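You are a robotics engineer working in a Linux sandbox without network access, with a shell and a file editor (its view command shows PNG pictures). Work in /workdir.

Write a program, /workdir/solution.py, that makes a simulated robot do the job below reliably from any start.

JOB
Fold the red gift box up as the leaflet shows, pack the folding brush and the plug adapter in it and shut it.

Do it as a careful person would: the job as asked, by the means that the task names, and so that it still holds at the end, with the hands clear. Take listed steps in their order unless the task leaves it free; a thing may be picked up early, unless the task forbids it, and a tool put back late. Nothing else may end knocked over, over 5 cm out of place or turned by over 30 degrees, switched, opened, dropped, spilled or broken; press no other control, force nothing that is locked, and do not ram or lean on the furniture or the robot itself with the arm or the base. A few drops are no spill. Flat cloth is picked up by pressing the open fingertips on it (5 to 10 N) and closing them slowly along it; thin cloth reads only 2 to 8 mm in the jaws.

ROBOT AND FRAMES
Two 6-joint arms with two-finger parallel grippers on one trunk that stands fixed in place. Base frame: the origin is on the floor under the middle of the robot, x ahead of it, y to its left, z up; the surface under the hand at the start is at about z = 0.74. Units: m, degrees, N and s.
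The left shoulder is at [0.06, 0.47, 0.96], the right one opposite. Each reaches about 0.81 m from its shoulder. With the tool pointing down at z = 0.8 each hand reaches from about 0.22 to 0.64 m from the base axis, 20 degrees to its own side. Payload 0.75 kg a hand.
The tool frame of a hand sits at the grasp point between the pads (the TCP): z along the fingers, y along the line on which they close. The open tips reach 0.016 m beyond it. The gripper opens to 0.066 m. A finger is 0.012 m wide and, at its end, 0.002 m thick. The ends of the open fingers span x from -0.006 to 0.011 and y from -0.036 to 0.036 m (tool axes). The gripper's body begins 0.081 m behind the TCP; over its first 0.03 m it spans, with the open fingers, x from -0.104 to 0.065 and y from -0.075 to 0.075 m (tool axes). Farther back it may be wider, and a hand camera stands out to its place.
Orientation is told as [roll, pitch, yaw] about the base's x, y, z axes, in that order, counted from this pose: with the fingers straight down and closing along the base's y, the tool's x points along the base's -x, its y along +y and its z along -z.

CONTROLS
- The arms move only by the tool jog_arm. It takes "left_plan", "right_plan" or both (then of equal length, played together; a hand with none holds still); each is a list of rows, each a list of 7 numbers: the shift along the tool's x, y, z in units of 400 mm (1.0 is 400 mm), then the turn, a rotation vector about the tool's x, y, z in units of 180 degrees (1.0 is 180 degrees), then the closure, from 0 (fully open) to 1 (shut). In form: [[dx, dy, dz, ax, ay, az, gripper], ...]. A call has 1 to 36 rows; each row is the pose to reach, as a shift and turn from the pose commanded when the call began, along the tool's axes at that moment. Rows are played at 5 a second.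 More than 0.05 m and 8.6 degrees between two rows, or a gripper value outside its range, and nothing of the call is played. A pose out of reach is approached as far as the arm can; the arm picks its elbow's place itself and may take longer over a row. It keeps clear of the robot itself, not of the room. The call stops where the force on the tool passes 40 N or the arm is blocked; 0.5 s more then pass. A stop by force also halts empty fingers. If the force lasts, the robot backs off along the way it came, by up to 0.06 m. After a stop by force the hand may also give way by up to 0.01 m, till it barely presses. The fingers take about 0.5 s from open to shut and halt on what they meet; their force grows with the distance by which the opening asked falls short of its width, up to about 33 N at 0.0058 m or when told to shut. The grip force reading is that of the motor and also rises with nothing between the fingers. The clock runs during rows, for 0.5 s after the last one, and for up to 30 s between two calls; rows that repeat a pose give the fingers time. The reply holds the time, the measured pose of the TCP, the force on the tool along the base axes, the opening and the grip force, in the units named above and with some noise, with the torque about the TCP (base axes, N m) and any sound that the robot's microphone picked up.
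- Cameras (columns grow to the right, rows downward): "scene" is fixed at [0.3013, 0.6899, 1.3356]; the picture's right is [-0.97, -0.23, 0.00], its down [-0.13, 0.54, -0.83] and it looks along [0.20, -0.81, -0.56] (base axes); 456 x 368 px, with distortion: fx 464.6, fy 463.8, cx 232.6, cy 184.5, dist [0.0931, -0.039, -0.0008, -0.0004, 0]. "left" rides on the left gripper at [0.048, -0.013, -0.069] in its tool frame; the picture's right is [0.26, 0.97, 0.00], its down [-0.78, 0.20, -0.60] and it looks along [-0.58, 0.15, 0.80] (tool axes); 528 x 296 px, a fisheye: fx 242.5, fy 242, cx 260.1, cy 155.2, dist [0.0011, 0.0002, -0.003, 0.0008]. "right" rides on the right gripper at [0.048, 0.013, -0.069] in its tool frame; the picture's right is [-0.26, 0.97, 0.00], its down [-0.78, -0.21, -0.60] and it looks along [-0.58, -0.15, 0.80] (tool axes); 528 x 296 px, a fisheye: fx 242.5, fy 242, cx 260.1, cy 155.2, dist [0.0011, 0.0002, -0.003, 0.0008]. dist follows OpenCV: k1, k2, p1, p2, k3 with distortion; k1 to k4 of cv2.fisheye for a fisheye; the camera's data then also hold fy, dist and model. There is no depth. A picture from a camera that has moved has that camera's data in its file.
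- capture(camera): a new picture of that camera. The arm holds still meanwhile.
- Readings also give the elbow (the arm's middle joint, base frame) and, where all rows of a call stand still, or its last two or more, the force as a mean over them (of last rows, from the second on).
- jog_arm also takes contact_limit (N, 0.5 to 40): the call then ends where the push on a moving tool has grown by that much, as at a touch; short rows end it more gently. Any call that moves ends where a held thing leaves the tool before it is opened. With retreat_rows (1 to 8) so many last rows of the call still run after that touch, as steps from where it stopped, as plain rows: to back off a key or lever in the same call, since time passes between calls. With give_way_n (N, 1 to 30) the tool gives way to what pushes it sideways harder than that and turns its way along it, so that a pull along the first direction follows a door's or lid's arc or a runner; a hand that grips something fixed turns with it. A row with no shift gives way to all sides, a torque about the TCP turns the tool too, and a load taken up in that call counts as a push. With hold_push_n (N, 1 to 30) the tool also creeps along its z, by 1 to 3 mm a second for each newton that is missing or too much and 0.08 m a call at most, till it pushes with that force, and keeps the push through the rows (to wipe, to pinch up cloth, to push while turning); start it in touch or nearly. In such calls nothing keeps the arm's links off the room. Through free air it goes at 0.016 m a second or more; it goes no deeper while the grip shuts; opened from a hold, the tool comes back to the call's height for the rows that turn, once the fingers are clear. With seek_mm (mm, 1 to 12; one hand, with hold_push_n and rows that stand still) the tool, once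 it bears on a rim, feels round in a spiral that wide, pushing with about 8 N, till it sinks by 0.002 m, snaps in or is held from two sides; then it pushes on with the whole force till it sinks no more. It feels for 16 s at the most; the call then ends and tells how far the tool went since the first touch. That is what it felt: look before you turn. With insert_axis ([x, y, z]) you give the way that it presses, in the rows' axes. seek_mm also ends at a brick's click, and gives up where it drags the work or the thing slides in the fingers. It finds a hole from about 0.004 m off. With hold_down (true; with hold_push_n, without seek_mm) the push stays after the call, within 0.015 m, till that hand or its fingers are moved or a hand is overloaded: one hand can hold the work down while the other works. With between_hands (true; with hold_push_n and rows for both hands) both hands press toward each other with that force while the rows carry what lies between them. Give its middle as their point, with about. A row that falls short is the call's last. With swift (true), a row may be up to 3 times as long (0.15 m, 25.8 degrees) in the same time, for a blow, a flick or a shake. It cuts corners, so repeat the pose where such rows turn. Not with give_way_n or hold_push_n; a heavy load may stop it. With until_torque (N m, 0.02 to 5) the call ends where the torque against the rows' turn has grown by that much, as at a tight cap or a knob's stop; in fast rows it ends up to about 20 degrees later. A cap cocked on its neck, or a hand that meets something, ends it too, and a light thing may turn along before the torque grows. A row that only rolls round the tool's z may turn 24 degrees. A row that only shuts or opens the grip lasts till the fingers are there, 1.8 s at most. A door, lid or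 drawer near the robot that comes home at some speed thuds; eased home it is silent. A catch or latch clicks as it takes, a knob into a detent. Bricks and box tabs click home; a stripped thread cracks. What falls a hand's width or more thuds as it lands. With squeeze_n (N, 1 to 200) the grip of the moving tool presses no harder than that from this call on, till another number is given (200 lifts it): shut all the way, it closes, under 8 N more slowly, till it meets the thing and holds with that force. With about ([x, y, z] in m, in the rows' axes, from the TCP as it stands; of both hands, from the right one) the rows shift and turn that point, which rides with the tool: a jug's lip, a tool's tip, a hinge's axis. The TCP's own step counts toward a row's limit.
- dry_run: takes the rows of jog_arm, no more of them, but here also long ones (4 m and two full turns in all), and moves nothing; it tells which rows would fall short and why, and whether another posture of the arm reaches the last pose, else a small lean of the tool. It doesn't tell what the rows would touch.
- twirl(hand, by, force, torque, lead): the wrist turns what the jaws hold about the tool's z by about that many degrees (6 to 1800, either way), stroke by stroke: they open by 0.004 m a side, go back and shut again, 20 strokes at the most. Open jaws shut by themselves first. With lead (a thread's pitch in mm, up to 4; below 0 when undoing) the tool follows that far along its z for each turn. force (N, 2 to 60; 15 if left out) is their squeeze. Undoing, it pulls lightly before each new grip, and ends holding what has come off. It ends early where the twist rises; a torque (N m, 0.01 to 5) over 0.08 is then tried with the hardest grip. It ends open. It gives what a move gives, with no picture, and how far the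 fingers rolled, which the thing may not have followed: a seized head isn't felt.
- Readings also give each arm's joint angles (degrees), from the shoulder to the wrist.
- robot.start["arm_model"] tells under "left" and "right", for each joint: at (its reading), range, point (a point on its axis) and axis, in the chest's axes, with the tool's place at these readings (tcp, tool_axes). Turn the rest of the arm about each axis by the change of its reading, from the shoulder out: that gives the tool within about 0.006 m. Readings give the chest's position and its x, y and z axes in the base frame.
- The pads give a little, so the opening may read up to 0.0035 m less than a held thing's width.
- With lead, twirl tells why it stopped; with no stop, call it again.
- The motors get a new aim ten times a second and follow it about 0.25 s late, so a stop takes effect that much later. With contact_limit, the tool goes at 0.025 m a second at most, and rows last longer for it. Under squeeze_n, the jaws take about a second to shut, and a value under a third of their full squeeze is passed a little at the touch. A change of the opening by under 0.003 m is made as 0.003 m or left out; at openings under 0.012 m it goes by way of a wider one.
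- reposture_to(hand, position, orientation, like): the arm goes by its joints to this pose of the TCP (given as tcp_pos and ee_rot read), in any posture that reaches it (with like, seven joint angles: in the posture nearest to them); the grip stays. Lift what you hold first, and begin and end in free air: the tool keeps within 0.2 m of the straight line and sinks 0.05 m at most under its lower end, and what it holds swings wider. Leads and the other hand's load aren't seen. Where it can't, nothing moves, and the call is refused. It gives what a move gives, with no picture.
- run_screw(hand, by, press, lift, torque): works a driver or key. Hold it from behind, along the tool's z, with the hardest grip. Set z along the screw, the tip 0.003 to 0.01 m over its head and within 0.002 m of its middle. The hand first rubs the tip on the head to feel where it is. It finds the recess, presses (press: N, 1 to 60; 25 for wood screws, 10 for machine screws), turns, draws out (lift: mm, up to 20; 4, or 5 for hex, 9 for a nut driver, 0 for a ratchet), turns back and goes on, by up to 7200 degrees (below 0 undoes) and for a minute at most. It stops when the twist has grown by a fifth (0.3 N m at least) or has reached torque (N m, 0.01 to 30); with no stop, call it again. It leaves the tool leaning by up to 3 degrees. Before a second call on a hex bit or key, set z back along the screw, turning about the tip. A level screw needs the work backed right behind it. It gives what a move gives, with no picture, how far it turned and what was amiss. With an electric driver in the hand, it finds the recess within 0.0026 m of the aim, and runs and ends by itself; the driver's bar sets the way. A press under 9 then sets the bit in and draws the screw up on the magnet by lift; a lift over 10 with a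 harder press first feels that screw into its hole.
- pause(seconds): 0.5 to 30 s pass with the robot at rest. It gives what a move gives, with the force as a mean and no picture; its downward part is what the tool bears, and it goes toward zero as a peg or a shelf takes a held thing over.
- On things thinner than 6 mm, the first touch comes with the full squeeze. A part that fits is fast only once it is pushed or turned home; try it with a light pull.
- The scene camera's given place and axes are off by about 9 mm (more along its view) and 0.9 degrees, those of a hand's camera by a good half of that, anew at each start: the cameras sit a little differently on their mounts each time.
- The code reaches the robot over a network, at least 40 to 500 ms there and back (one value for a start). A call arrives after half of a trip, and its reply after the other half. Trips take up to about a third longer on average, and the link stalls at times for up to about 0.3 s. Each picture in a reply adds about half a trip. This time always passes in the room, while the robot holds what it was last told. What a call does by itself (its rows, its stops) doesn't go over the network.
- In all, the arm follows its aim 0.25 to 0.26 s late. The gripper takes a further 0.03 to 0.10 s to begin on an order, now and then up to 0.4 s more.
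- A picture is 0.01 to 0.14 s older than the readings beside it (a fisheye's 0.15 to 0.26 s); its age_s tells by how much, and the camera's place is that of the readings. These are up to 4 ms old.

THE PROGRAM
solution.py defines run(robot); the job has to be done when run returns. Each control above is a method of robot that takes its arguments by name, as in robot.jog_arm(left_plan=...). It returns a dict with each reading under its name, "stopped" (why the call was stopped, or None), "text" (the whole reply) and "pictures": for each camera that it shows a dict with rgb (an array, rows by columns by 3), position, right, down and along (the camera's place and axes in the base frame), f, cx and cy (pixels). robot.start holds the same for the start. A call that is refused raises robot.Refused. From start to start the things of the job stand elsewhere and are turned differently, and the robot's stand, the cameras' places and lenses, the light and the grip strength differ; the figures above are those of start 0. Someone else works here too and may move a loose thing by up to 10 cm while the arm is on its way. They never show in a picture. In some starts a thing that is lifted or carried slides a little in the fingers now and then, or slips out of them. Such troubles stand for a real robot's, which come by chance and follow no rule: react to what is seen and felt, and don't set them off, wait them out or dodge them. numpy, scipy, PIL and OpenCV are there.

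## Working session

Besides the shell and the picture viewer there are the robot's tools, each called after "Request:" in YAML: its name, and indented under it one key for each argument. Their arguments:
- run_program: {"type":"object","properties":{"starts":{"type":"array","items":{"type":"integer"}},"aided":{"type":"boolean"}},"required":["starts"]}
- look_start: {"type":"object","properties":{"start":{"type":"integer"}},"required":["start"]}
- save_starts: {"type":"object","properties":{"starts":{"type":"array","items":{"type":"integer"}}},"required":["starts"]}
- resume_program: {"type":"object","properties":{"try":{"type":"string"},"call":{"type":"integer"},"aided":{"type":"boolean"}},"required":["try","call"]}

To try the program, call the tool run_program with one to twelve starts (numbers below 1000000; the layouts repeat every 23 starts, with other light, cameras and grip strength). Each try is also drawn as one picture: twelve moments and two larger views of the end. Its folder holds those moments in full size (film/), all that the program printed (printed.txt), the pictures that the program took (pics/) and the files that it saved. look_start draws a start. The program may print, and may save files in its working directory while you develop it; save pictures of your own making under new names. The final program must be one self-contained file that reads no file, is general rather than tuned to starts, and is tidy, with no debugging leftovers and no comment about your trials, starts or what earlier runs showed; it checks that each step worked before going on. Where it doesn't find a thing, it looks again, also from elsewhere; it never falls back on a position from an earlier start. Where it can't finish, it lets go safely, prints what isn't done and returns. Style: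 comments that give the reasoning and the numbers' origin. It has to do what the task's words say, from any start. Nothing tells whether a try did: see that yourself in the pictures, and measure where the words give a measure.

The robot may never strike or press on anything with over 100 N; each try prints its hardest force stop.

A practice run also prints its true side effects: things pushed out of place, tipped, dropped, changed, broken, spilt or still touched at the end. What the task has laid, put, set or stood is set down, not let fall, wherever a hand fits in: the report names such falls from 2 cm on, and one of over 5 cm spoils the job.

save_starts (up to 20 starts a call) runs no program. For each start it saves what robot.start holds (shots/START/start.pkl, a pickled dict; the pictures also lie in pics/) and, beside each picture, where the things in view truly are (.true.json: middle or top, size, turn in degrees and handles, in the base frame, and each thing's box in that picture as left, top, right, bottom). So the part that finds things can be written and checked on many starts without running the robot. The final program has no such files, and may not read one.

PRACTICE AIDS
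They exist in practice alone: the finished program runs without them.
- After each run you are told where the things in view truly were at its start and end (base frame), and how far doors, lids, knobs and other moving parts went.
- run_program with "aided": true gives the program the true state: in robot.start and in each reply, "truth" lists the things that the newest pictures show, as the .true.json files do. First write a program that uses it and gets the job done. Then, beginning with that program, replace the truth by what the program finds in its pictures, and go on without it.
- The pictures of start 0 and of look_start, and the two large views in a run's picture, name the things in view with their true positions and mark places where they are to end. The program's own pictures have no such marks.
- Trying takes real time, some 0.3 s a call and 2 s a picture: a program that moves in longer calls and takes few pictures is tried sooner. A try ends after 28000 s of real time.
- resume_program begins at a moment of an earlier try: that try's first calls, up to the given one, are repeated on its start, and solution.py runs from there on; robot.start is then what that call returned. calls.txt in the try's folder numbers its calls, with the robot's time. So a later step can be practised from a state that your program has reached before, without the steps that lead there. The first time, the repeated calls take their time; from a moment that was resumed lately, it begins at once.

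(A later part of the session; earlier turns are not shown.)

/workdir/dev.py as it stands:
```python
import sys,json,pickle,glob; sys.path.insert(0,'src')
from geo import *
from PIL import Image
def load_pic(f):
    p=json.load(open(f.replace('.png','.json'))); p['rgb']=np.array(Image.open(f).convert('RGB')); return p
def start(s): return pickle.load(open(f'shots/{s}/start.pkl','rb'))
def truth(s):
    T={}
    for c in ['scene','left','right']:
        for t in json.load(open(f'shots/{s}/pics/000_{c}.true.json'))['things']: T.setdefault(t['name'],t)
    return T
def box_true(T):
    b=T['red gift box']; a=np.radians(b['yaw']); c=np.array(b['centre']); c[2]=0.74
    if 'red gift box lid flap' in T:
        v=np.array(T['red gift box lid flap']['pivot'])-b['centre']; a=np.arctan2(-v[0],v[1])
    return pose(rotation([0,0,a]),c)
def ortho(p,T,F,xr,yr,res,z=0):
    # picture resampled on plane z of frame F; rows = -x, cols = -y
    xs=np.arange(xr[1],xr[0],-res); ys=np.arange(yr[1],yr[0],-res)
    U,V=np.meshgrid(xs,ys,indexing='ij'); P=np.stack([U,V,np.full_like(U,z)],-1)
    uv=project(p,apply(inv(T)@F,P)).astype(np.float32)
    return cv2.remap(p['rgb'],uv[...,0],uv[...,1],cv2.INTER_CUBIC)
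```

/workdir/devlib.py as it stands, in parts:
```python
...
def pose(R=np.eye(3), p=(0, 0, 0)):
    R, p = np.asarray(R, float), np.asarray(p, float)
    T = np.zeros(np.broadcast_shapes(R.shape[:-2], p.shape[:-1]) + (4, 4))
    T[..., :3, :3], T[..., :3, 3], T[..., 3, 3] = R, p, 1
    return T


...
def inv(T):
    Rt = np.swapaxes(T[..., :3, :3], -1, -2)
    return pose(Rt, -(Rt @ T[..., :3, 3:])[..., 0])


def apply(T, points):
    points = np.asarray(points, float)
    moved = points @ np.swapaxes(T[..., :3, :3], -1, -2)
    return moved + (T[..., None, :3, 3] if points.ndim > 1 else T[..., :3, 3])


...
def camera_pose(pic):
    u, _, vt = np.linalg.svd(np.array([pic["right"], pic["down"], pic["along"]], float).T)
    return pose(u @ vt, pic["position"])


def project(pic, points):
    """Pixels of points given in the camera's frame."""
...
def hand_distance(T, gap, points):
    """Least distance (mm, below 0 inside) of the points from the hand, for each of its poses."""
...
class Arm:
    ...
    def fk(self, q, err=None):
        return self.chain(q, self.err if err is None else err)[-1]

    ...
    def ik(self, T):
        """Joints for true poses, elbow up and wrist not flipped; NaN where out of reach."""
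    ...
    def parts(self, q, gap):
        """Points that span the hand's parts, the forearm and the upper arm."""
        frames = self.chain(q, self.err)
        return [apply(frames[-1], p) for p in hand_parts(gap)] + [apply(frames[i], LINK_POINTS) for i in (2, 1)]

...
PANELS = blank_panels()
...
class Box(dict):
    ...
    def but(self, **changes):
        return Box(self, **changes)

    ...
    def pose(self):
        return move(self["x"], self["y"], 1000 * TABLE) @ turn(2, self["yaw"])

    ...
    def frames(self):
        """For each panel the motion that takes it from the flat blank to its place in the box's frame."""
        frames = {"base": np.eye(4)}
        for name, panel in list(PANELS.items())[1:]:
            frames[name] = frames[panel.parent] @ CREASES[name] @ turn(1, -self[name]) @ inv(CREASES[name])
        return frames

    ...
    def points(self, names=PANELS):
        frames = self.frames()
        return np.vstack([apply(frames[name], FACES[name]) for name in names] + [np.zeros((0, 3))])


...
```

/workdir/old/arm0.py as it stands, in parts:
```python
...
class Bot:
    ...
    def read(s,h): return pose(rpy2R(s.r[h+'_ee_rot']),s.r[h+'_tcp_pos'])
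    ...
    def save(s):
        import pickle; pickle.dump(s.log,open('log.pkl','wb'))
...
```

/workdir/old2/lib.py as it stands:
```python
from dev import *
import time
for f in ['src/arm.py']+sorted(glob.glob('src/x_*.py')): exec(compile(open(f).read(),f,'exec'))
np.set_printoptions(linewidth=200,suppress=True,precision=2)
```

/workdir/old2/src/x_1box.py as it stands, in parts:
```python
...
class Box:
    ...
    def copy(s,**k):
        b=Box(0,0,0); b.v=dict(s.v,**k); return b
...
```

```bash
cd /workdir && cat src/arm.py | sed -n 1,270p; cat src/bench.py
```

```text
# -------------------------------------------------------------------- arms

class Trouble(Exception):
    """A step did not go as planned."""


DOWN = turn(1, 180)
LINKS = 0.3059, 0.3, 0.2          # upper arm, forearm, wrist to TCP (arm_model)
KINK = np.radians(11.31)          # the upper arm's bend: its angle less the shoulder's reading
LIMITS = np.radians([[-175, -92.7, -9.3, -175, -105, -175], [175, 81.3, 166.7, 175, 126, 175]])
STIFFNESS = np.degrees([0.9, 4.6, 4.0, 0.6, 0.65, 0.18])  # N m / rad, from pressing on the table
JOINTS = [0, 1, 3, 4, 5, 6]       # of the seven readings; the third never moves


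class Arm:
    """Kinematics and servo model of one arm.

    `err` holds what the readings don't know: the base's turn and shift (6), the joints'
    zero errors (6) and the camera's mount (6). Poses that include it are called true.
    """

    def __init__(self, hand, start):
        self.hand = hand
        self.mirror = np.array([-1, 1, 1, -1, 1, -1]) if hand == "left" else np.ones(6)
        self.kink = np.array([0, KINK, -KINK, 0, 0, 0])
        self.shoulder = np.add(start["arm_model"][hand]["point"][1], start["chest position"])
        self.err = np.zeros(18)
        self.update(start)
        self.mount = inv(self.read) @ camera_pose(start["pictures"][hand])
        self.command = self.read      # the pose last commanded
        self.aim = self.q             # the joints that command is to give
        self.sense = np.zeros(6)      # the way each joint last moved
        self.closure = 0.0
        self.load = None              # the held item's middle in the tool frame, and its half sizes (mm)
        self.busy = False             # at work, and not to be sent out of the way

    def update(self, reply):
        R = Rotation.from_euler("xyz", reply[self.hand + "_ee_rot"], degrees=True).as_matrix()
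        self.read = pose(R, reply[self.hand + "_tcp_pos"]) @ DOWN
        q = np.radians(reply[self.hand + "_joint angles"])[JOINTS] * self.mirror + self.kink
        self.q = self.refine(q, self.read)
        self.gap = 1000 * reply[self.hand + "_finger_gap"]
        self.force = np.array(reply.get(self.hand + "_mean force", reply[self.hand + "_force"]))

    def chain(self, q, err):
        """Frames after each joint, and the tool's."""
        q = np.asarray(q) + err[6:12]
        T, frames = pose(p=self.shoulder) @ twist(err), []
        for i, (axis, length) in enumerate(zip((2, 1, 1, 2, 1, 2), (0, 0, LINKS[0], LINKS[1], 0, 0))):
            T = T @ pose(p=length * Z) @ about(axis, q[..., i])
            frames.append(T)
        return frames + [T @ pose(p=LINKS[2] * Z)]

    def fk(self, q, err=None):
        return self.chain(q, self.err if err is None else err)[-1]

    def nominal(self, q):
        return self.fk(q, np.zeros(18))

    def axes(self, q):
        """Origins and axes of the joints, and the tool's pose."""
        frames = self.chain(q, np.zeros(18))
        axes = [T[:3, k] for T, k in zip(frames, (2, 1, 1, 2, 1, 2))]
        return np.array(frames)[:6, :3, 3], np.array(axes), frames[-1]

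    def refine(self, q, read):
        """The joint readings are rounded to 0.1 degrees; the pose reading is finer."""
        at, axes, T = self.axes(q)
        J = np.vstack([np.cross(axes, T[:3, 3] - at).T, 0.1 * axes.T])
        e = np.r_[read[:3, 3] - T[:3, 3], 0.1 * rotvec(read[:3, :3] @ T[:3, :3].T)]
        return q + np.linalg.solve(J.T @ J + 1e-4 * np.eye(6), J.T @ e)

    def ik(self, T):
        """Joints for true poses, elbow up and wrist not flipped; NaN where out of reach."""
        T = inv(pose(p=self.shoulder) @ twist(self.err)) @ T
        x, y, z = np.moveaxis(T[..., :3, 3] - LINKS[2] * T[..., :3, 2], -1, 0)
        a, b = LINKS[:2]
        cos = (x * x + y * y + z * z - a * a - b * b) / (2 * a * b)
        bend = np.arccos(np.where(np.abs(cos) < 1, cos, np.nan))
        waist = np.arctan2(y, x)
        lift = np.arctan2(np.hypot(x, y), z) - np.arctan2(b * np.sin(bend), a + b * np.cos(bend))
        M = about(1, -lift - bend) @ about(2, -waist) @ T
        wrist = [np.arctan2(M[..., 1, 2], M[..., 0, 2]), np.arccos(np.clip(M[..., 2, 2], -1, 1)),
                 np.arctan2(M[..., 2, 1], -M[..., 2, 0])]
        return np.stack([waist, lift, bend] + wrist, -1) - self.err[6:12]

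    def slack(self, q):
        """Degrees left along a joint path (last but one axis) to a limit or a singular posture."""
        room = np.degrees(np.minimum(q - LIMITS[0], LIMITS[1] - q))
        room[..., 1] *= 2         # a degree at the shoulder is worth more than one at the wrist
        room[..., 2] = np.minimum(room[..., 2], np.degrees(q[..., 2]) - 15)
        room[..., 4] = np.minimum(room[..., 4], np.degrees(q[..., 4]) - 8)
        jump = np.abs(np.diff(q, axis=-2)).max((-1, -2), initial=0) > 2.2
        return np.where(jump, -99, np.nan_to_num(room, nan=-99).min((-1, -2)))

    @property
    def now(self):
        return self.fk(self.q)

    @property
    def goal(self):
        return self.fk(self.aim)

    @property
    def empty(self):
        return self.gap < 66 * (1 - self.closure) + 1.5

    def heading(self, points):
        """The direction (degrees) from the shoulder to points."""
        x, y, _ = np.moveaxis(points - self.shoulder, -1, 0)
        return np.degrees(np.arctan2(y, x))

    def camera(self, q, err=None):
        err = self.err if err is None else err
        return self.fk(q, err) @ self.mount @ twist(err[12:])

    def parts(self, q, gap):
        """Points that span the hand's parts, the forearm and the upper arm."""
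        frames = self.chain(q, self.err)
        return [apply(frames[-1], p) for p in hand_parts(gap)] + [apply(frames[i], LINK_POINTS) for i in (2, 1)]

    def off_stand(self, q, gap):
        """Distance (mm) of the hand from the limit at the robot's stand, which goes by the readings."""
        hand = apply(self.nominal(q), hand_points(gap))
        return 1000 * np.maximum(hand[..., 0] - STAND[0], hand[..., 2] - STAND[1]).min(-1)

    def clearance(self, q, gap, points):
        """Least distance (mm) of hand, load and forearm from the points and the stand, for each posture."""
        frames = self.chain(q, self.err)
        p = apply(inv(frames[2]), points)
        p[..., 2] -= np.clip(p[..., 2], 0, LINKS[1])
        forearm = 1000 * np.linalg.norm(p, axis=-1).min(-1, initial=1) - 45
        # The stand's limit has its own margin, so it weighs less than real things.
        stand = self.off_stand(q, gap)
        stand = np.where(stand > 0, 10 + 3 * stand, stand)
        distances = [hand_distance(frames[-1], gap, points), forearm, stand]
        if self.load:
            outside = 1000 * np.abs(apply(inv(frames[-1] @ self.load[0]), points)) - self.load[1]
            distances.append(block(*np.moveaxis(outside, -1, 0)).min(-1))
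        return np.min(distances, 0)

    def play_of(self, q):
        """How far each joint sags under the links' weight, and the friction band by which it trails.

        Masses and bands were fitted to free moves.
        """
        at, axes, T = self.axes(q)
        weight = np.zeros(6)
        for mass, centre, n in ((0.8, (at[1] + at[2]) / 2, 2), (0.75, (at[2] + at[4]) / 2, 4),
                                (0.75, apply(T, mm(-15, 0, -120)), 6), (0.1, apply(T, mm(0, 0, -148)), 5)):
            weight[:n] += np.sum(axes[:n] * np.cross(centre - at[:n], -9.81 * mass * Z), 1)
        return (np.radians([0, 0.158, 0.18, 0.65, 0.45, 0]) * weight,
                np.radians([0.26, 0.13 + 0.08 * abs(weight[1]), 0.45, 0.12, 0.09, 0.22]))

    def lead(self, q, push):
        """The command that brings the soft joints to q and has them push with that force (N)."""
        at, axes, T = self.axes(q)
        sag, band = self.play_of(q)
        self.sense = np.clip(self.sense + (q - self.aim) / np.radians(0.08), -1, 1)
        self.aim = q
        return q - sag + self.sense * band + np.cross(axes, T[:3, 3] - at) @ push / STIFFNESS

    def note_stop(self):
        """A stop makes the measured pose the command; by the time of the reading, the arm has sagged from it."""
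        sag, band = self.play_of(self.q)
        self.command = self.nominal(self.q - sag + np.clip(sag, -band, band))


def closure_for(gap):
    return float(np.clip(1 - gap / 66, 0, 1))


class Body:
    """Plays paths of true poses on the robot and takes pictures."""

    def __init__(self, robot):
        self.robot = robot
        self.arms = [Arm(hand, robot.start) for hand in ("left", "right")]
        self.reply = robot.start
        self.clicks = 0           # how many have been heard

    def call(self, control, **arguments):
        try:
            reply = getattr(self.robot, control)(**arguments)
        except self.robot.Refused as refusal:
            raise Trouble(f"{control} was refused: {refusal}")
        self.clicks += "".join(re.findall("heard:.*", reply["text"])).count("click")
        if "left_tcp_pos" in reply:
            self.reply = reply
            for arm in self.arms:
                arm.update(reply)
        return reply

    def sync(self, arm, q):
        """Go to joints q close by. Rows are relative to the last command; this makes it known exactly."""
        q = arm.lead(q, np.zeros(3))
        T = arm.nominal(q)
        like = np.zeros(7)
        like[JOINTS] = np.degrees((q - arm.kink) * arm.mirror)
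        angles = Rotation.from_matrix((T @ DOWN)[:3, :3]).as_euler("xyz", degrees=True)
        self.call("reposture_to", hand=arm.hand, position=T[:3, 3].tolist(), orientation=angles.tolist(),
                  like=like.tolist())
        arm.command = T

    def play(self, arm, joints, gap=None, push=0.0, hold=0, **options):
        self.together([(arm, joints, gap, push)], hold, **options)

    def together(self, tracks, hold=0, **options):
        """Play equally long tracks (arm, joints, gaps in mm, push in N: downward or a vector)."""
        arms, paths = [track[0] for track in tracks], []
        for arm, joints, gap, push in tracks:
            gaps = np.broadcast_to(66 * (1 - arm.closure) if gap is None else gap, len(joints))
            push = -push * Z if np.isscalar(push) else push
            paths.append([(arm.nominal(arm.lead(q, push)), closure_for(g)) for q, g in zip(joints, gaps)])
        rows, last = [], [arm.command for arm in arms]
        for goals in zip(*paths):
            n = max(len(polyline([A, B], 0.048, 8.3)) - 1 for A, (B, _) in zip(last, goals))
            rows += [[(between(A, B, k / n), c) for A, (B, c) in zip(last, goals)] for k in range(1, n + 1)]
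            last = [B for B, _ in goals]
        rows += rows[-1:] * hold
        while rows:
            plans = {arm.hand + "_plan": [] for arm in arms}
            for row in rows[:36]:
                for arm, (T, closure) in zip(arms, row):
                    D = inv(arm.command) @ T
                    plans[arm.hand + "_plan"].append([*D[:3, 3] / 0.4, *rotvec(D[:3, :3]) / np.pi, closure])
            stopped = self.call("jog_arm", **{k: np.array(v).tolist() for k, v in plans.items()}, **options)["stopped"]
            for arm, (T, closure) in zip(arms, row):
                arm.command, arm.closure = T, closure
                if stopped:
                    arm.note_stop()
            # Card that snaps over between the fingers ends a call as a lost load would; then the rest follows.
            snapped = re.search(r"row (\d+).*left the tool", stopped or "")
            if stopped and (not snapped or any(arm.load for arm in arms)):
                for arm in arms:
                    arm.aim = arm.q
                raise Trouble(f"the arm was stopped: {stopped}")
            rows = rows[min(int(snapped[1]), len(rows) - 1) if snapped else 36:]

    def go(self, arm, *poses, step=0.015, degrees=5, **how):
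        """Follow straight pieces through true poses."""
        joints = arm.ik(polyline([arm.goal, *poses], step, degrees))
        if arm.slack(joints) < -4:
            raise Trouble(f"the {arm.hand} arm cannot follow its path")
        self.play(arm, joints[1:], **how)

    def swing(self, arm, *postures, **how):
        """Go through postures along straight lines in joint space."""
        corners = [arm.aim, *postures]
        dense = np.vstack([np.linspace(a, b, int(np.abs(b - a).max() / 0.015) + 2) for a, b in zip(corners, postures)])
        poses, keep = arm.fk(dense), [0]
        for i in range(1, len(dense)):
            d, a = apart(poses[keep[-1]], poses[i])
            if d > 0.03 or a > 6.5:
                keep.append(i)
        self.play(arm, np.vstack([dense[keep[1:]], postures[-1]]), **how)

    def wait(self, seconds):
        self.call("pause", seconds=seconds)

    def picture(self, arm=None):
        name = arm.hand if arm else "scene"
        pic = dict(self.call("capture", camera=name)["pictures"][name], arm=arm)
        if arm:
            pic.update(q=arm.refine(arm.q, camera_pose(pic) @ inv(arm.mount)), gap=arm.gap)
        return pic


# --------------------------------------------------------------- the bench

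class Bench(Body):
    """The robot, with what it knows of the box and the room."""

    def __init__(self, robot):
        super().__init__(robot)
        self.box = None
        self.loose = {}           # creases that were bent since the last look, with their angles before
        self.items = {}           # poses by name of those seen on the table
        self.packed = {}          # the same, in the box's frame, of those that lie well in it
        self.edge = -1.0          # y of the table's right edge
        # Until the table has been surveyed, anything on its far half may be 0.1 m high.
        self.standing = standing_points(0.1 * (CELLS[..., 0] > 0.55))

    def other(self, arm):
        return self.arms[1 - self.arms.index(arm)]

    def lying(self):
        return [item for item in ITEMS if item.name in self.items]

    def scenery(self, *without):
        """Points on what lies and stands around the box."""
        return np.vstack([self.standing] + [item_points(item, self.items[item.name])
                                            for item in self.lying() if item not in without])

    def things(self, arm):
        """Points on all that this arm must not hit."""
        other = self.other(arm)
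        card = [apply(self.box.pose, self.box.points())] if self.box else []
        return np.vstack(card + [self.scenery()] + other.parts(other.q, other.gap))

    def route(self, arm, goal, gap, least=8):
        """A way that passes things by that much (mm): straight out, across by the joints, straight in."""
        things = self.things(arm)

        def exits(T, gap):
            for back, up in ((0, 0), (0, 50), (50, 0), (50, 50), (0, 110), (90, 0), (60, 110), (0, 170)):
                end = move(0, 0, up) @ T @ move(0, 0, -back)
                q = arm.ik(polyline([T, end], 0.015, 5))
                if arm.slack(q[1:]) > -2:
                    room = arm.clearance(q, gap, things)
                    if room.min() > min(room[0], least) - 1.5:
                        yield back + up, end, q[-1]

        ways = product(exits(arm.goal, arm.gap), list(exits(goal, gap)), (0, 70, 150))
        best = least, None
        for (out, start, q0), (back, _, q1), rise in sorted(ways, key=lambda w: w[0][0] + w[1][0] + w[2]):
            middle = arm.ik(move(0, 0, rise) @ arm.fk((q0 + q1) / 2))
            q = np.vstack([np.linspace(q0, middle, 14), np.linspace(middle, q1, 14)])
            if not arm.slack(q) > -2:
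                continue
            lowest = 1000 * (apply(arm.fk(q), hand_points(gap))[..., 2].min() - TABLE)
            room = min(arm.clearance(q, max(gap, arm.gap), things).min(), lowest + 10)
            if room > best[0]:
                best = room, ([start] if out else [], [middle, q1] if rise else [q1], [goal] if back else [])
            if room > 25:
                break
        return best[1]

    def reach(self, arm, goal, gap=None):
        """Bring the hand to a true pose, clear of everything; without a gap, its grip stays."""
        width = arm.gap if gap is None else gap
        way = self.route(arm, goal, width)
        if not way and not self.other(arm).busy and not arm.busy:
            arm.busy = True
            try:
                self.park(self.other(arm))
            finally:
                arm.busy = False
            way = self.route(arm, goal, width)
        if not (way := way or self.route(arm, goal, width, least=3)):
            raise Trouble(f"the {arm.hand} arm has no free way")
        out, across, back = way
        if out:
            self.go(arm, *out)
        self.swing(arm, *across, gap=gap)
        self.sync(arm, arm.aim)
        if back:
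            self.go(arm, *back, hold=1)

    # ---- looking

    def view(self, arm=None):
        pic = self.picture(arm)
        camera = arm.camera(pic["q"]) if arm else camera_pose(pic)
        return View(pic, camera, STAND_PARTS + [part for arm in self.arms for part in arm.parts(arm.q, arm.gap)])

    def aim_camera(self, arm, target, distance=340, slope=40, veer=0):
        """Put the hand's camera that far (mm) from the target, looking down on it from its own side."""
        things, gap = self.things(arm), 66 if arm.empty else arm.gap
        changes = product((0, 50, 100, 160), (0, -12, 12, -24), (0, -20, 20, -40, 40))
        for farther, steeper, aside in sorted(changes, key=lambda c: c[0] / 3 + abs(c[1]) + abs(c[2]) * 0.7):
            # The clear part of the picture lies about 21 degrees off the fingers' axis.
            T = (pose(p=target) @ turn(2, arm.heading(target) + veer + aside) @ turn(1, -slope - steeper)
                 @ move(0, 0, distance + farther) @ turn(1, 21) @ DOWN @ move(-48, 0, 69))
            q = arm.ik(T)[None]
            if arm.slack(q) > 5 and arm.clearance(q, gap, things)[0] > 40:
                if apart(T, arm.goal)[0] > 0.03 or apart(T, arm.goal)[1] > 8 or gap > arm.gap + 5:
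                    self.reach(arm, T, None if arm.load else gap)
                return
        raise Trouble(f"the {arm.hand} hand has no place to look from")

    def overview(self, veer=0):
        """Both hands stand back and look at the box."""
        points = apply(self.box.pose, self.box.points())
        target = (points.min(0) + points.max(0)) / 2
        for arm in sorted(self.arms, key=lambda arm: np.linalg.norm(arm.goal[:3, 3] - target)):
            self.aim_camera(arm, target, veer=veer * np.sign(arm.shoulder[1]))
        return [self.view(arm) for arm in self.arms]

    def park(self, arm):
        """Out of the other arm's way."""
        side = np.sign(arm.shoulder[1])
        self.reach(arm, move(350, 380 * side, 1020) @ turn(2, -30 * side) @ DOWN)

    def expect(self, **angles):
        """Take it that creases now stand at these angles, until the next look."""
        self.loose = {name: self.box[name] for name in angles} | self.loose
        self.box = self.box.but(**angles)

    def look(self):
        """See where the box is and how its loose creases stand; if that fails, from other sides too."""
        for veer in (0, -30, 25):
            views = self.overview(veer)
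            box = see_box(views, self.box, self.loose)
            # If that fits badly, the box may have been moved, or the creases may have stayed as they were.
            for guess in [self.box] + [self.box.but(**self.loose)] * bool(self.loose):
                if mismatch(views, box) > 0.015:
                    again = see_box(views, search_box(views, guess, 140, 48)[0], [name for name in PANELS if self.box[name]])
                    box = min(box, again, key=lambda box: mismatch(views, box))
            if mismatch(views, box) < 0.04:
                # Red on red, the double wall's inside is hardly seen; but the tabs leave it no choice.
                self.box, self.loose = box.but(rim=82, inner=98) if box.locked else box, {}
                return
        raise Trouble("the box does not look as it should")

    def glance(self, arm):
        """A last look from just over the work: it takes out what is left of this arm's errors."""
        views = [self.view(arm)]
        box = see_box(views, self.box, self.loose, shift=3.5)
        if mismatch(views, box) > 0.1 or apart(box.pose, self.box.pose)[0] > 0.014:
            raise Trouble("the box is not where it was")
        self.box = box

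    def find_blank(self, veer):
        """Search the scene picture and, if that isn't enough, the hands' pictures from more and more places."""
        def search(views):
            # By area the blank is much the same end for end, so its edges tell which way round it lies.
            found = [search_box(views, Box(x=380, y=-80, yaw=yaw), 300, 42) for yaw in (0, 90, 180, -90)]
            return max(found, key=lambda entry: sum(locate_camera(view, entry[0])[2] for view in views))

        views = [self.view()]
        for y in (None, 0, -200, 200):
            if y is not None:
                for arm in self.arms:
                    self.aim_camera(arm, mm(380, y, 740), distance=400)
                views += [self.view(arm) for arm in self.arms] + [self.view()]
            box, share = search(views)
            if share > 0.35:
                self.box = box
                self.box, share = search(views + self.overview(veer))
                if share > 0.45:
                    return
        raise Trouble("the flat box was not found")

    def calibrate(self):
        """Find the blank and the arms' errors; anew if the blank was moved meanwhile."""
        for arm in self.arms:
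            self.sync(arm, arm.q)
        for attempt, veer in enumerate((0, -30, 25, 0)):
            self.find_blank(veer)
            sights, views = {arm: [] for arm in self.arms}, []

            def note(view):
                sight = sight_of(view, self.box)
                views.append(view)
                if sight:
                    sights[view.pic["arm"]].append(sight)
                    self.box, good = fit_errors(sights, self.box)
                    return good

            for view in self.overview():
                note(view)
            for arm in self.arms:
                self.park(self.other(arm))
                pic = views[self.arms.index(arm)].pic
                for q in telling_postures(arm, pic, self.box, self.things(arm), 10, attempt):
                    if self.route(arm, arm.fk(q), 66):
                        self.reach(arm, arm.fk(q), 66)
                        note(self.view(arm))
            last = self.overview()
            good = [note(view) for view in last][-1]
            for view in views:
                view.camera = view.pic["arm"].camera(view.pic["q"])
            before, after = (see_box(pair, self.box) for pair in (views[:2], last))
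            shift, angle = apart(before.pose, after.pose)
            if good and min(good) >= 9 and shift < 0.003 and angle < 1:
                return views
        raise Trouble("the arms could not be calibrated")

    def sweep(self, x):
        """Pictures of a strip across the table, x mm ahead."""
        views = []
        for arm in self.arms:
            side = np.sign(arm.shoulder[1])
            for y in (-190, -40, 110, 260):
                self.aim_camera(arm, mm(x, side * y, 740), distance=310, slope=35)
                views.append(self.view(arm))
        return views

    def note_item(self, item, views, allowed=True):
        """Search the table, short of the leaflets at its far edge. Tells whether the item was found."""
        x, y, _ = np.moveaxis(CELLS, -1, 0)
        allowed = allowed & (x > 0.15) & (x < 0.73) & (y > self.edge) & (distance_map(self.standing) > 12)
        T, score = find_item(item, views, allowed)
        if score > 0.38:
            self.items[item.name] = T
        return score > 0.38

    def survey(self, views):
        """Learn where the table ends and what is on it."""
        views = views[-2:] + self.sweep(580)
        self.edge = table_edge(views, self.box)
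        self.standing = standing_points(neighbour_heights(views))
        for item in ITEMS:
            self.note_item(item, views)
```

```bash
cd /workdir && cat > t.py <<'E'
from lib import *
import devlib
r=pickle.load(open(glob.glob('runs/094_start16/ck_s6_*.pkl')[0],'rb'))
def pic(n):
    p=json.load(open(f'runs/095_start16/pics/{n}.json')); p['rgb']=np.array(Image.open(f'runs/095_start16/pics/{n}.png').convert('RGB')); return p
S,R=pic('586_scene'),pic('588_right')
arm=r.arms[1]; read=camera_pose(R)@inv(arm.mount); err=arm.err.copy(); arm.err=err*0; q=arm.ik(read); arm.err=err
T=arm.fk(q); box=r.box.but(x=309,y=-249,yaw=-30.3,right_wing=73,left_wing=29)
print(np.degrees(q)); print((inv(box.pose)@T))
L=inv(box.pose)@T
for n in PANELS: print(n, hand_distance(L,65,box.points([n])))
cam=camera_pose(S); k=4
im=cv2.resize(S['rgb'],None,fx=k,fy=k,interpolation=cv2.INTER_CUBIC); im=np.clip(im*1.6,0,255).astype(np.uint8)
for p in arm.parts(q,65)[:6]:
    uv=project(S,apply(inv(cam),p)); h=cv2.convexHull(uv.astype(np.float32))[:,0]
    cv2.polylines(im,[np.round((h+.5)*k).astype(np.int32)],True,(0,255,255),1)
fr=box.frames()
for n,p in PANELS.items():
    uv=project(S,apply(inv(cam)@box.pose@fr[n],np.c_[p.corners,0*p.corners[:,0]]/1000)); cv2.polylines(im,[np.round((uv+.5)*k).astype(np.int32)],True,(0,255,0),1)
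Image.fromarray(im[120*k:280*k,170*k:350*k]).save('v/a.png')
E
python t.py
```

```text
[ 43.4  70.2  49.4  43.6  79.4 -35.6]
[[-0.  -0.7 -0.7 -0.1]
 [-1.   0.   0.   0.2]
 [ 0.   0.7 -0.7  0. ]
 [ 0.   0.   0.   1. ]]
base 104.70089740339732
front 213.5297867765949
rim 206.5664301787228
inner 206.5664301787228
back 61.91381071843237
lid 4.558511561751366
flap 29.253867381771354
right_side 126.42439223002455
right_front_ear 218.8071188521873
right_back_ear 96.13754176502454
right_wing 61.27125865403266
left_side 104.2971759929159
left_front_ear 211.58572989205732
left_back_ear 82.43962762205169
left_wing 10.723400395801502
```

View /workdir/v/a.png

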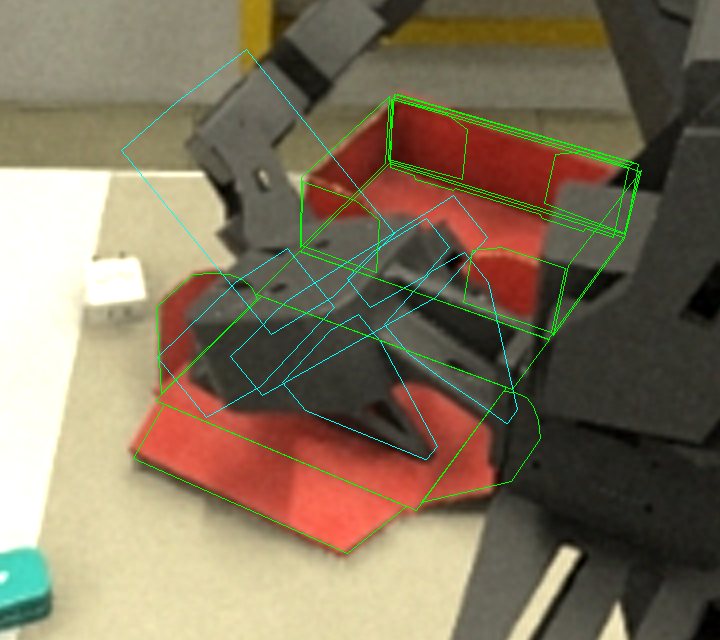

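```bash
cd /workdir && for d in runs/08[5-9]_* runs/09[0-4]_*; do [ -f $d/dev.txt ] && awk -v d=$d '/^== /{s=$2} /UP[0-9]/ && / gap 6[0-9]/ && (s==0||s==6||s==7){print d, s, $0}' $d/dev.txt | cut -c1-200 | sed 's/  */ /g'; done | head -20; python -c "
from lib import *
a=np.array(Image.open('runs/095_start16/pics/588_right.png').convert('RGB'))
Image.fromarray(cv2.resize(np.clip(a[90:200,130:260]*1.3,0,255).astype(np.uint8),None,fx=6,fy=6,interpolation=cv2.INTER_CUBIC)).save('v/a.png')"; grep -n "^ *5[23][0-9] " runs/094_start16/dev.txt | cut -c1-170 | sed 's/  */ /g' | tail -14
```

```text
runs/085_start0 0 115 r off -3,-0,1 tips 84.7,0.4,5.7 129.2,1.0,54.5 F 0,5,-4 gap 66.0 (294 -108 -17.0) RS=27 UP5,2
runs/085_start0 0 127 r off 1,-3,-0 tips 91.3,6.1,4.8 135.5,7.3,53.8 F 0,4,-4 gap 66.0 (288 -111 -17.7) RS=44 UP2,1
runs/085_start1 0 119 r off -2,0,0 tips 86.8,41.1,5.2 130.9,41.1,54.2 F 0,7,-4 gap 66.0 (354 -75 -27.6) RS=26 UP2,1
runs/085_start1 0 182 r off 1,0,1 tips -129.4,-0.3,54.8 -85.3,-0.6,5.7 F 3,9,-4 gap 66.0 (381 -48 -30.0) RS=72 LS=26 UP4,2
runs/085_start2 0 127 r off 2,3,4 tips 84.8,-0.7,8.8 128.7,-0.5,57.8 F -2,-2,-1 gap 65.8 (339 -165 -4.2) RS=29 UP3,1
runs/085_start3 0 172 r off 1,-1,-0 tips -130.9,4.3,53.6 -86.7,4.4,4.7 F 6,7,-4 gap 65.9 (402 -92 -10.6) RS=73 LS=26 UP4,2
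runs/086_start0 0 333 l off -1,0,1 tips -89.6,44.0,6.0 -133.7,44.3,54.6 F 1,-8,-5 gap 65.7 (413 23 41.1) RS=72 LS=26 UP12,5
runs/086_start0 0 368 l off -0,1,-2 tips -87.7,35.2,3.5 -131.7,35.5,52.2 F 0,-7,-4 gap 65.7 (434 56 43.4) RS=72 LS=43 UP9,4
runs/086_start0 6 686 r off 1,1,0 tips -123.8,203.9,54.2 -79.4,205.1,5.3 F 3,9,-4 gap 66.0 (308 -253 -30.8) RW=73 LW=28 UP2,2
runs/086_start1 0 131 r off -1,-2,0 tips 91.7,42.3,5.5 136.0,42.6,54.4 F -0,-0,-3 gap 66.0 (342 -76 -27.8) RS=35 UP2,1
runs/086_start1 0 175 r off -0,0,0 tips -130.3,1.2,54.3 -86.2,1.1,5.3 F 2,8,-4 gap 66.0 (382 -51 -29.9) RS=72 LS=26 UP3,1
runs/086_start2 0 213 r off -0,2,3 tips 85.0,-0.7,7.8 129.1,-0.5,56.7 F -1,-1,-2 gap 65.8 (328 -164 -4.8) RS=27 UP2,1
runs/086_start2 0 256 r off 1,-0,2 tips -134.8,1.2,56.0 -90.6,1.0,6.8 F 5,4,-4 gap 66.1 (404 -167 0.3) RS=73 LS=26 UP6,2
runs/086_start2 6 493 l off 2,-4,4 tips 122.1,199.4,58.1 78.3,200.0,9.0 F -1,1,-2 gap 65.8 (373 -112 0.5) lid=-2 RW=8 UP2,2
runs/086_start2 6 544 r off -0,-1,-1 tips -123.3,204.0,53.4 -78.9,204.6,4.4 F 4,7,-4 gap 66.1 (326 -269 -20.3) RW=74 LW=30 UP3,2
runs/086_start2 7 640 l off 2,-1,5 tips -16.3,229.4,9.3 -17.6,274.9,57.2 F 2,-2,-4 gap 66.1 (307 -96 -17.8) flap=39 RBE=70 RW=73 LW=72 UP2,2
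runs/086_start3 0 196 r off 1,-1,-0 tips -130.3,4.3,53.7 -86.1,4.3,4.8 F 6,7,-5 gap 65.9 (406 -93 -9.6) RS=73 LS=26 UP4,2
runs/086_start3 6 492 l off 1,0,-0 tips -79.8,202.0,5.0 -124.1,200.9,53.7 F 8,-2,-4 gap 65.9 (309 -29 -30.1) RW~73 LW=29 UP6,4
runs/088_start10 0 135 r off 0,-1,1 tips 96.5,41.9,5.9 140.9,42.5,54.8 F -1,-0,-3 gap 66.1 (359 -282 -19.8) RS=28 UP3,1
runs/088_start10 0 205 r off 1,-0,0 tips -123.8,45.8,54.2 -79.5,44.6,5.1 F 4,4,-4 gap 66.1 (397 -212 -8.8) RS=73 LS=27 UP6,2
309:525 glance r 0.000 0.4 0.1 -0.2 
310:526 r off -0,1,1 tips -147.7,202.6,2.7 -81.8,202.1,4.4 F -1,-5,2 gap 65.9 (315 -248 -29.9) RW=74
311:527 r off -1,0,-2 tips -147.8,201.3,-0.2 -81.9,200.9,1.5 F -1,2,20 gap 65.9 (315 -248 -29.9) RW=74
312:528 r off 1,0,-1 tips -137.7,201.0,0.1 -81.4,200.8,1.6 F -6,-0,19 gap 56.3 (315 -248 -29.9) RW=74
313:529 r off 1,0,-1 tips -137.7,201.2,0.1 -81.4,200.9,1.6 F -6,-3,18 gap 56.3 (315 -248 -29.9) RW=74
314:529 grip r off 1,0,-1 tips -137.7,201.2,0.1 -81.4,200.9,1.6 F -6,-3,18 gap 56.3 (315 -248 -29.9) RW=74
315:529 anchor 0.1 0.1 err -5 0 -0.5 
316:530 r off 4,-1,-2 tips -133.8,201.0,19.4 -81.7,200.9,1.7 F -6,-7,24 gap 55.0 (318 -251 -29.9) RW=74 LW=25
317:531 r off 5,-1,-2 tips -116.9,201.0,39.8 -81.2,200.8,2.6 F -6,-8,23 gap 51.5 (318 -251 -30.0) RW=74 LW=56
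318:532 r off 4,0,1 tips -117.6,201.1,46.8 -81.0,201.0,6.5 F 1,5,-4 gap 54.4 (316 -249 -30.4) RW=73 LW=29 UP3,2
319:533 r off 2,0,-0 tips -124.8,201.8,54.5 -80.7,201.4,5.6 F 3,9,-4 gap 65.9 (314 -249 -30.3) RW=73 LW=29 UP5,3
320:534 r off -1,1,1 tips -130.7,200.9,21.8 -65.9,201.0,10.0 F 1,8,-3 gap 65.9 (300 -239 -30.3) RW=73 LW=31 UP51,35
321:535 r off 0,1,-1 tips -107.5,206.9,67.3 -41.7,203.8,67.1 F 1,0,-3 gap 65.9 (287 -233 -27.7) back=-2 lid=-4 RW=73 LW=30 UP125,58
322: 536 NOTE heard: thud
```

View /workdir/v/a.png

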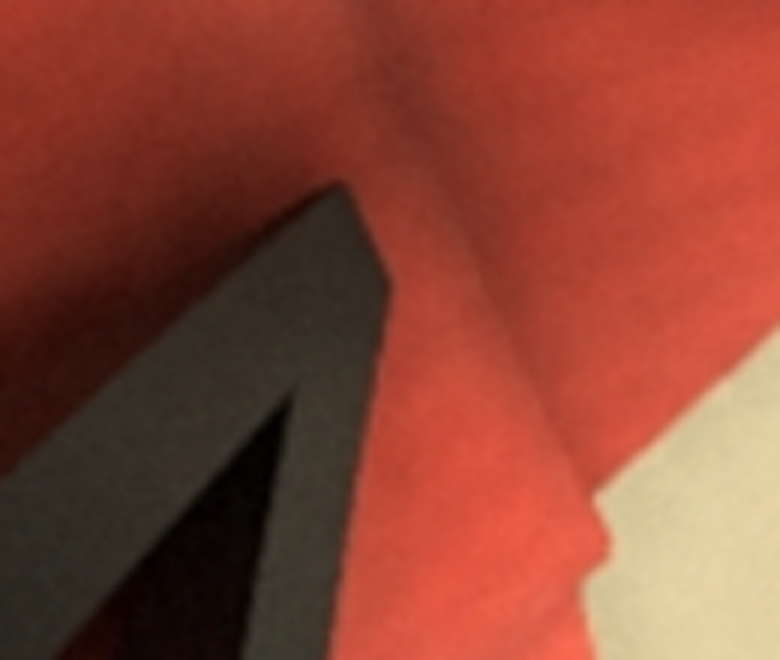

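```bash
cd /workdir && cat > solution.py <<'E'
import numpy as np
from scipy.spatial.transform import Rotation
def run(robot):
    def show(tag,r):
        T={t['name'].replace('red gift box ',''):t for t in r['truth']}
        print(tag,'tcp',r['right_tcp_pos'],'gap',r['right_finger_gap'],'F',r['right_force'],' '.join('%s:%.1f'%(k,1000*(t['pivot'][2]-.7415)) for k,t in T.items() if 'pivot' in t and k in('left lid wing','right lid wing','lid','lid flap','front wall','left side','right side','back wall')))
    r=robot.start; show('start',r)
    R=Rotation.from_euler('xyz',r['right_ee_rot'],degrees=True).as_matrix()@np.diag([-1,1,-1.])
    def jog(d,g,tag):
        robot.jog_arm(right_plan=[[*(R.T@np.array(d)/400),0,0,0,g]]*4); robot.capture(camera='right'); show(tag,robot.capture(camera='scene'))
    jog([0,0,0],0,'still')
    jog([0,0,0],.15,'close10')
    jog([0,0,0],0,'open')
    jog([0,0,5],0,'up5')
    jog([0,0,5],0,'up10')
    jog([0,0,10],0,'up20')
    jog([0,0,15],0,'up35')
E
```

```text
(no output)
```

Request:
resume_program:
  try: "094_start16"
  call: 533
  aided: true

```text
start 16: the program crashed; ended at 960 s after 3 calls; force stops 0; side effects: gift box lid is still touched; picture: runs/096_start16/film.png
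truly, at the start (base frame, m): red gift box middle [0.324, -0.165, 0.741], turned -3.0 degrees; folding brush middle [0.603, 0.085, 0.75], turned 20.0 degrees; red gift box inside top [0.324, -0.164, 0.743], turned -3.0 degrees; plug adapter middle [0.551, -0.192, 0.751], turned -168.0 degrees; red gift box wall top middle [0.318, -0.292, 0.741], turned to -0.0 degrees (shut 90.0, open 0.0); red gift box front wall middle [0.319, -0.26, 0.741], turned to -0.0 degrees (shut 90.0, open 0.0); red gift box inner wall middle [0.316, -0.324, 0.741], turned to -0.0 degrees (shut 90.0, open 0.0); red gift box right front ear middle [0.439, -0.263, 0.741], turned to -0.0 degrees (shut 90.0, open 0.0); red gift box right side middle [0.444, -0.171, 0.741], turned to -0.0 degrees (shut 90.0, open 0.0); red gift box lid flap middle [0.337, 0.105, 0.741], turned to -0.0 degrees (shut 90.0, open 0.0); red gift box lid middle [0.333, 0.02, 0.741], turned to -0.0 degrees (shut 90.0, open 0.0); red gift box left front ear middle [0.2, -0.252, 0.741], turned to -0.0 degrees (shut 90.0, open 0.0); red gift box right lid wing middle [0.441, 0.018, 0.741], turned to 0.0 degrees (shut 90.0, open 0.0); red gift box left lid wing middle [0.225, 0.028, 0.741], turned to 0.0 degrees (shut 90.0, open 0.0); short finger middle [0.465, 0.195, 0.76], turned -90.0 degrees; red gift box back wall middle [0.328, -0.07, 0.741], turned to -0.0 degrees (shut 90.0, open 0.0)
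truly, at the end (base frame, m): red gift box middle [0.315, -0.249, 0.749], turned -30.0 degrees; folding brush middle [0.603, 0.085, 0.75], turned 20.0 degrees; red gift box inside top [0.315, -0.247, 0.751], turned -30.0 degrees; plug adapter middle [0.551, -0.192, 0.751], turned -168.0 degrees; red gift box left lid wing middle [0.318, -0.033, 0.753], turned to 28.9 degrees (shut 90.0, open 0.0); red gift box lid middle [0.408, -0.089, 0.751], turned to -1.0 degrees (shut 90.0, open 0.0); red gift box lid flap middle [0.451, -0.015, 0.751], turned to 0.5 degrees (shut 90.0, open 0.0); red gift box left back ear middle [0.292, -0.16, 0.774], turned to 85.8 degrees (shut 90.0, open 0.0); red gift box back wall middle [0.363, -0.166, 0.751], turned to 0.1 degrees (shut 90.0, open 0.0); red gift box right lid wing middle [0.488, -0.132, 0.778], turned to 73.4 degrees (shut 90.0, open 0.0); red gift box right back ear middle [0.399, -0.223, 0.783], turned to 85.9 degrees (shut 90.0, open 0.0); red gift box left side middle [0.234, -0.202, 0.771], turned to 89.8 degrees (shut 90.0, open 0.0); short finger middle [0.465, 0.195, 0.76], turned -90.0 degrees; red gift box right side middle [0.391, -0.294, 0.785], turned to 89.8 degrees (shut 90.0, open 0.0); long finger middle [0.515, 0.195, 0.766], turned -90.0 degrees; red gift box inner wall middle [0.282, -0.299, 0.778], turned to 98.1 degrees (shut 90.0, open 0.0)
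truly, parts that move: red gift box wall top turns from 90 (shut) to 0 (open) degrees: -0 at the start, -0 to -0 on the way, -0 at the end; red gift box front wall turns from 90 (shut) to 0 (open) degrees: -0 at the start, -0 to -0 on the way, -0 at the end; red gift box inner wall turns from 90 (shut) to 0 (open) degrees: -0 at the start, -0 to 98.1 on the way, 98.1 at the end; red gift box right front ear turns from 90 (shut) to 0 (open) degrees: -0 at the start, -0 to -0 on the way, -0 at the end; red gift box right side turns from 90 (shut) to 0 (open) degrees: -0 at the start, -0 to 89.8 on the way, 89.8 at the end; red gift box lid flap turns from 90 (shut) to 0 (open) degrees: -0 at the start, -0 to 0.5 on the way, 0.5 at the end; red gift box lid turns from 90 (shut) to 0 (open) degrees: -0 at the start, -1 to -0 on the way, -1 at the end; red gift box left front ear turns from 90 (shut) to 0 (open) degrees: -0 at the start, -0 to -0 on the way, -0 at the end
start tcp [0.3376, -0.0216, 0.774] gap 0.0659 F [7.7, 6.6, -3.8] left lid wing:2.5 lid:7.5 lid flap:6.5 back wall:6.5 right lid wing:11.5 left side:0.5 right side:9.5
Traceback (most recent call last):
  File "solution.py", line 11, in run
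    jog([0,0,0],0,'still')
    ~~~^^^^^^^^^^^^^^^^^^^
  File "solution.py", line 10, in jog
    robot.jog_arm(right_plan=[[*(R.T@np.array(d)/400),0,0,0,g]]*4); robot.capture(camera='right'); show(tag,robot.capture(camera='scene'))
                                                                                                   ~~~~^^^^^^^^^^^^^^^^^^^^^^^^^^^^^^^^^^^
  File "solution.py", line 6, in show
    print(tag,'tcp',r['right_tcp_pos'],'gap',r['right_finger_gap'],'F',r['right_force'],' '.join('%s:%.1f'%(k,1000*(t['pivot'][2]-.7415)) for k,t in T.items() if 'pivot' in t and k in('left lid wing','right lid wing','lid','lid flap','front wall','left side','right side','back wall')))
                    ~^^^^^^^^^^^^^^^^^
KeyError: 'right_tcp_pos'
```

```bash
cd /workdir && python - <<'E'
s=open('solution.py').read()
s=s.replace("robot.jog_arm(right_plan=[[*(R.T@np.array(d)/400),0,0,0,g]]*4); robot.capture(camera='right'); show(tag,robot.capture(camera='scene'))","show(tag,robot.jog_arm(right_plan=[[*(R.T@np.array(d)/400),0,0,0,g]]*4))")
open('solution.py','w').write(s)
E
```

```text
(no output)
```

Request:
resume_program:
  try: "094_start16"
  call: 533
  aided: true

```text
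start 16: the program ran to its end; ended at 969 s after 7 calls; force stops 0; side effects: gift box lid is still touched; picture: runs/097_start16/film.png
truly, at the start (base frame, m): red gift box middle [0.324, -0.165, 0.741], turned -3.0 degrees; folding brush middle [0.603, 0.085, 0.75], turned 20.0 degrees; red gift box inside top [0.324, -0.164, 0.743], turned -3.0 degrees; plug adapter middle [0.551, -0.192, 0.751], turned -168.0 degrees; red gift box wall top middle [0.318, -0.292, 0.741], turned to -0.0 degrees (shut 90.0, open 0.0); red gift box front wall middle [0.319, -0.26, 0.741], turned to -0.0 degrees (shut 90.0, open 0.0); red gift box inner wall middle [0.316, -0.324, 0.741], turned to -0.0 degrees (shut 90.0, open 0.0); red gift box right front ear middle [0.439, -0.263, 0.741], turned to -0.0 degrees (shut 90.0, open 0.0); red gift box right side middle [0.444, -0.171, 0.741], turned to -0.0 degrees (shut 90.0, open 0.0); red gift box lid flap middle [0.337, 0.105, 0.741], turned to -0.0 degrees (shut 90.0, open 0.0); red gift box lid middle [0.333, 0.02, 0.741], turned to -0.0 degrees (shut 90.0, open 0.0); red gift box left front ear middle [0.2, -0.252, 0.741], turned to -0.0 degrees (shut 90.0, open 0.0); red gift box right lid wing middle [0.441, 0.018, 0.741], turned to 0.0 degrees (shut 90.0, open 0.0); red gift box left lid wing middle [0.225, 0.028, 0.741], turned to 0.0 degrees (shut 90.0, open 0.0); short finger middle [0.465, 0.195, 0.76], turned -90.0 degrees; red gift box back wall middle [0.328, -0.07, 0.741], turned to -0.0 degrees (shut 90.0, open 0.0)
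truly, at the end (base frame, m): red gift box middle [0.316, -0.248, 0.776], turned -30.0 degrees; folding brush middle [0.603, 0.085, 0.75], turned 20.0 degrees; red gift box inside top [0.316, -0.246, 0.778], turned -30.0 degrees; plug adapter middle [0.551, -0.192, 0.751], turned -168.0 degrees; red gift box left lid wing middle [0.317, -0.032, 0.787], turned to 28.9 degrees (shut 90.0, open 0.0); red gift box lid middle [0.407, -0.087, 0.789], turned to -4.2 degrees (shut 90.0, open 0.0); red gift box lid flap middle [0.45, -0.013, 0.79], turned to 0.5 degrees (shut 90.0, open 0.0); red gift box back wall middle [0.362, -0.165, 0.786], turned to -1.9 degrees (shut 90.0, open 0.0); red gift box left back ear middle [0.29, -0.162, 0.805], turned to 85.8 degrees (shut 90.0, open 0.0); red gift box right lid wing middle [0.487, -0.13, 0.819], turned to 73.4 degrees (shut 90.0, open 0.0); red gift box right back ear middle [0.397, -0.223, 0.819], turned to 85.9 degrees (shut 90.0, open 0.0); red gift box left side middle [0.233, -0.204, 0.795], turned to 89.8 degrees (shut 90.0, open 0.0); short finger middle [0.465, 0.195, 0.76], turned -90.0 degrees; red gift box right side middle [0.39, -0.295, 0.815], turned to 89.8 degrees (shut 90.0, open 0.0); red gift box inner wall middle [0.282, -0.301, 0.799], turned to 98.1 degrees (shut 90.0, open 0.0); long finger middle [0.515, 0.195, 0.766], turned -90.0 degrees
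truly, parts that move: red gift box wall top turns from 90 (shut) to 0 (open) degrees: -0 at the start, -0 to -0 on the way, -0 at the end; red gift box front wall turns from 90 (shut) to 0 (open) degrees: -0 at the start, -0 to -0 on the way, -0 at the end; red gift box inner wall turns from 90 (shut) to 0 (open) degrees: -0 at the start, -0 to 98.1 on the way, 98.1 at the end; red gift box right front ear turns from 90 (shut) to 0 (open) degrees: -0 at the start, -0 to -0 on the way, -0 at the end; red gift box right side turns from 90 (shut) to 0 (open) degrees: -0 at the start, -0 to 89.8 on the way, 89.8 at the end; red gift box lid flap turns from 90 (shut) to 0 (open) degrees: -0 at the start, -0 to 0.5 on the way, 0.5 at the end; red gift box lid turns from 90 (shut) to 0 (open) degrees: -0 at the start, -4.2 to -0 on the way, -4.2 at the end; red gift box left front ear turns from 90 (shut) to 0 (open) degrees: -0 at the start, -0 to -0 on the way, -0 at the end
start tcp [0.3376, -0.0216, 0.774] gap 0.0659 F [7.7, 6.6, -3.8] left lid wing:2.5 lid:7.5 lid flap:6.5 back wall:6.5 right lid wing:11.5 left side:0.5 right side:9.5
still tcp [0.3374, -0.0215, 0.7742] gap 0.0659 F [7.1, 6.0, -4.0] left lid wing:2.5 lid:9.5 lid flap:8.5 back wall:8.5 right lid wing:15.5 left side:0.5 right side:13.5
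close10 tcp [0.3365, -0.022, 0.7742] gap 0.057 F [3.3, 2.4, -3.5] left lid wing:5.5 lid:13.5 lid flap:13.5 back wall:12.5 right lid wing:20.5 left side:2.5 right side:17.5
open tcp [0.3364, -0.0219, 0.7746] gap 0.0659 F [3.3, 2.4, -3.6] left lid wing:2.5 lid:10.5 lid flap:10.5 back wall:9.5 right lid wing:17.5 left side:1.5 right side:16.5
up5 tcp [0.336, -0.0216, 0.778] gap 0.0659 F [5.1, 4.8, -3.7] left lid wing:6.5 lid:13.5 lid flap:13.5 back wall:12.5 right lid wing:21.5 left side:2.5 right side:17.5
up10 tcp [0.3366, -0.021, 0.7842] gap 0.0659 F [5.9, 4.6, -4.1] left lid wing:12.5 lid:20.5 lid flap:20.5 back wall:17.5 right lid wing:28.5 left side:4.5 right side:21.5
up20 tcp [0.3363, -0.0204, 0.7946] gap 0.0659 F [6.7, 5.8, -4.7] left lid wing:22.5 lid:31.5 lid flap:32.5 back wall:26.5 right lid wing:40.5 left side:9.5 right side:28.5
up35 tcp [0.3364, -0.0206, 0.8099] gap 0.0659 F [6.9, 6.7, -4.3] left lid wing:37.5 lid:47.5 lid flap:47.5 back wall:42.5 right lid wing:57.5 left side:24.5 right side:45.5
```

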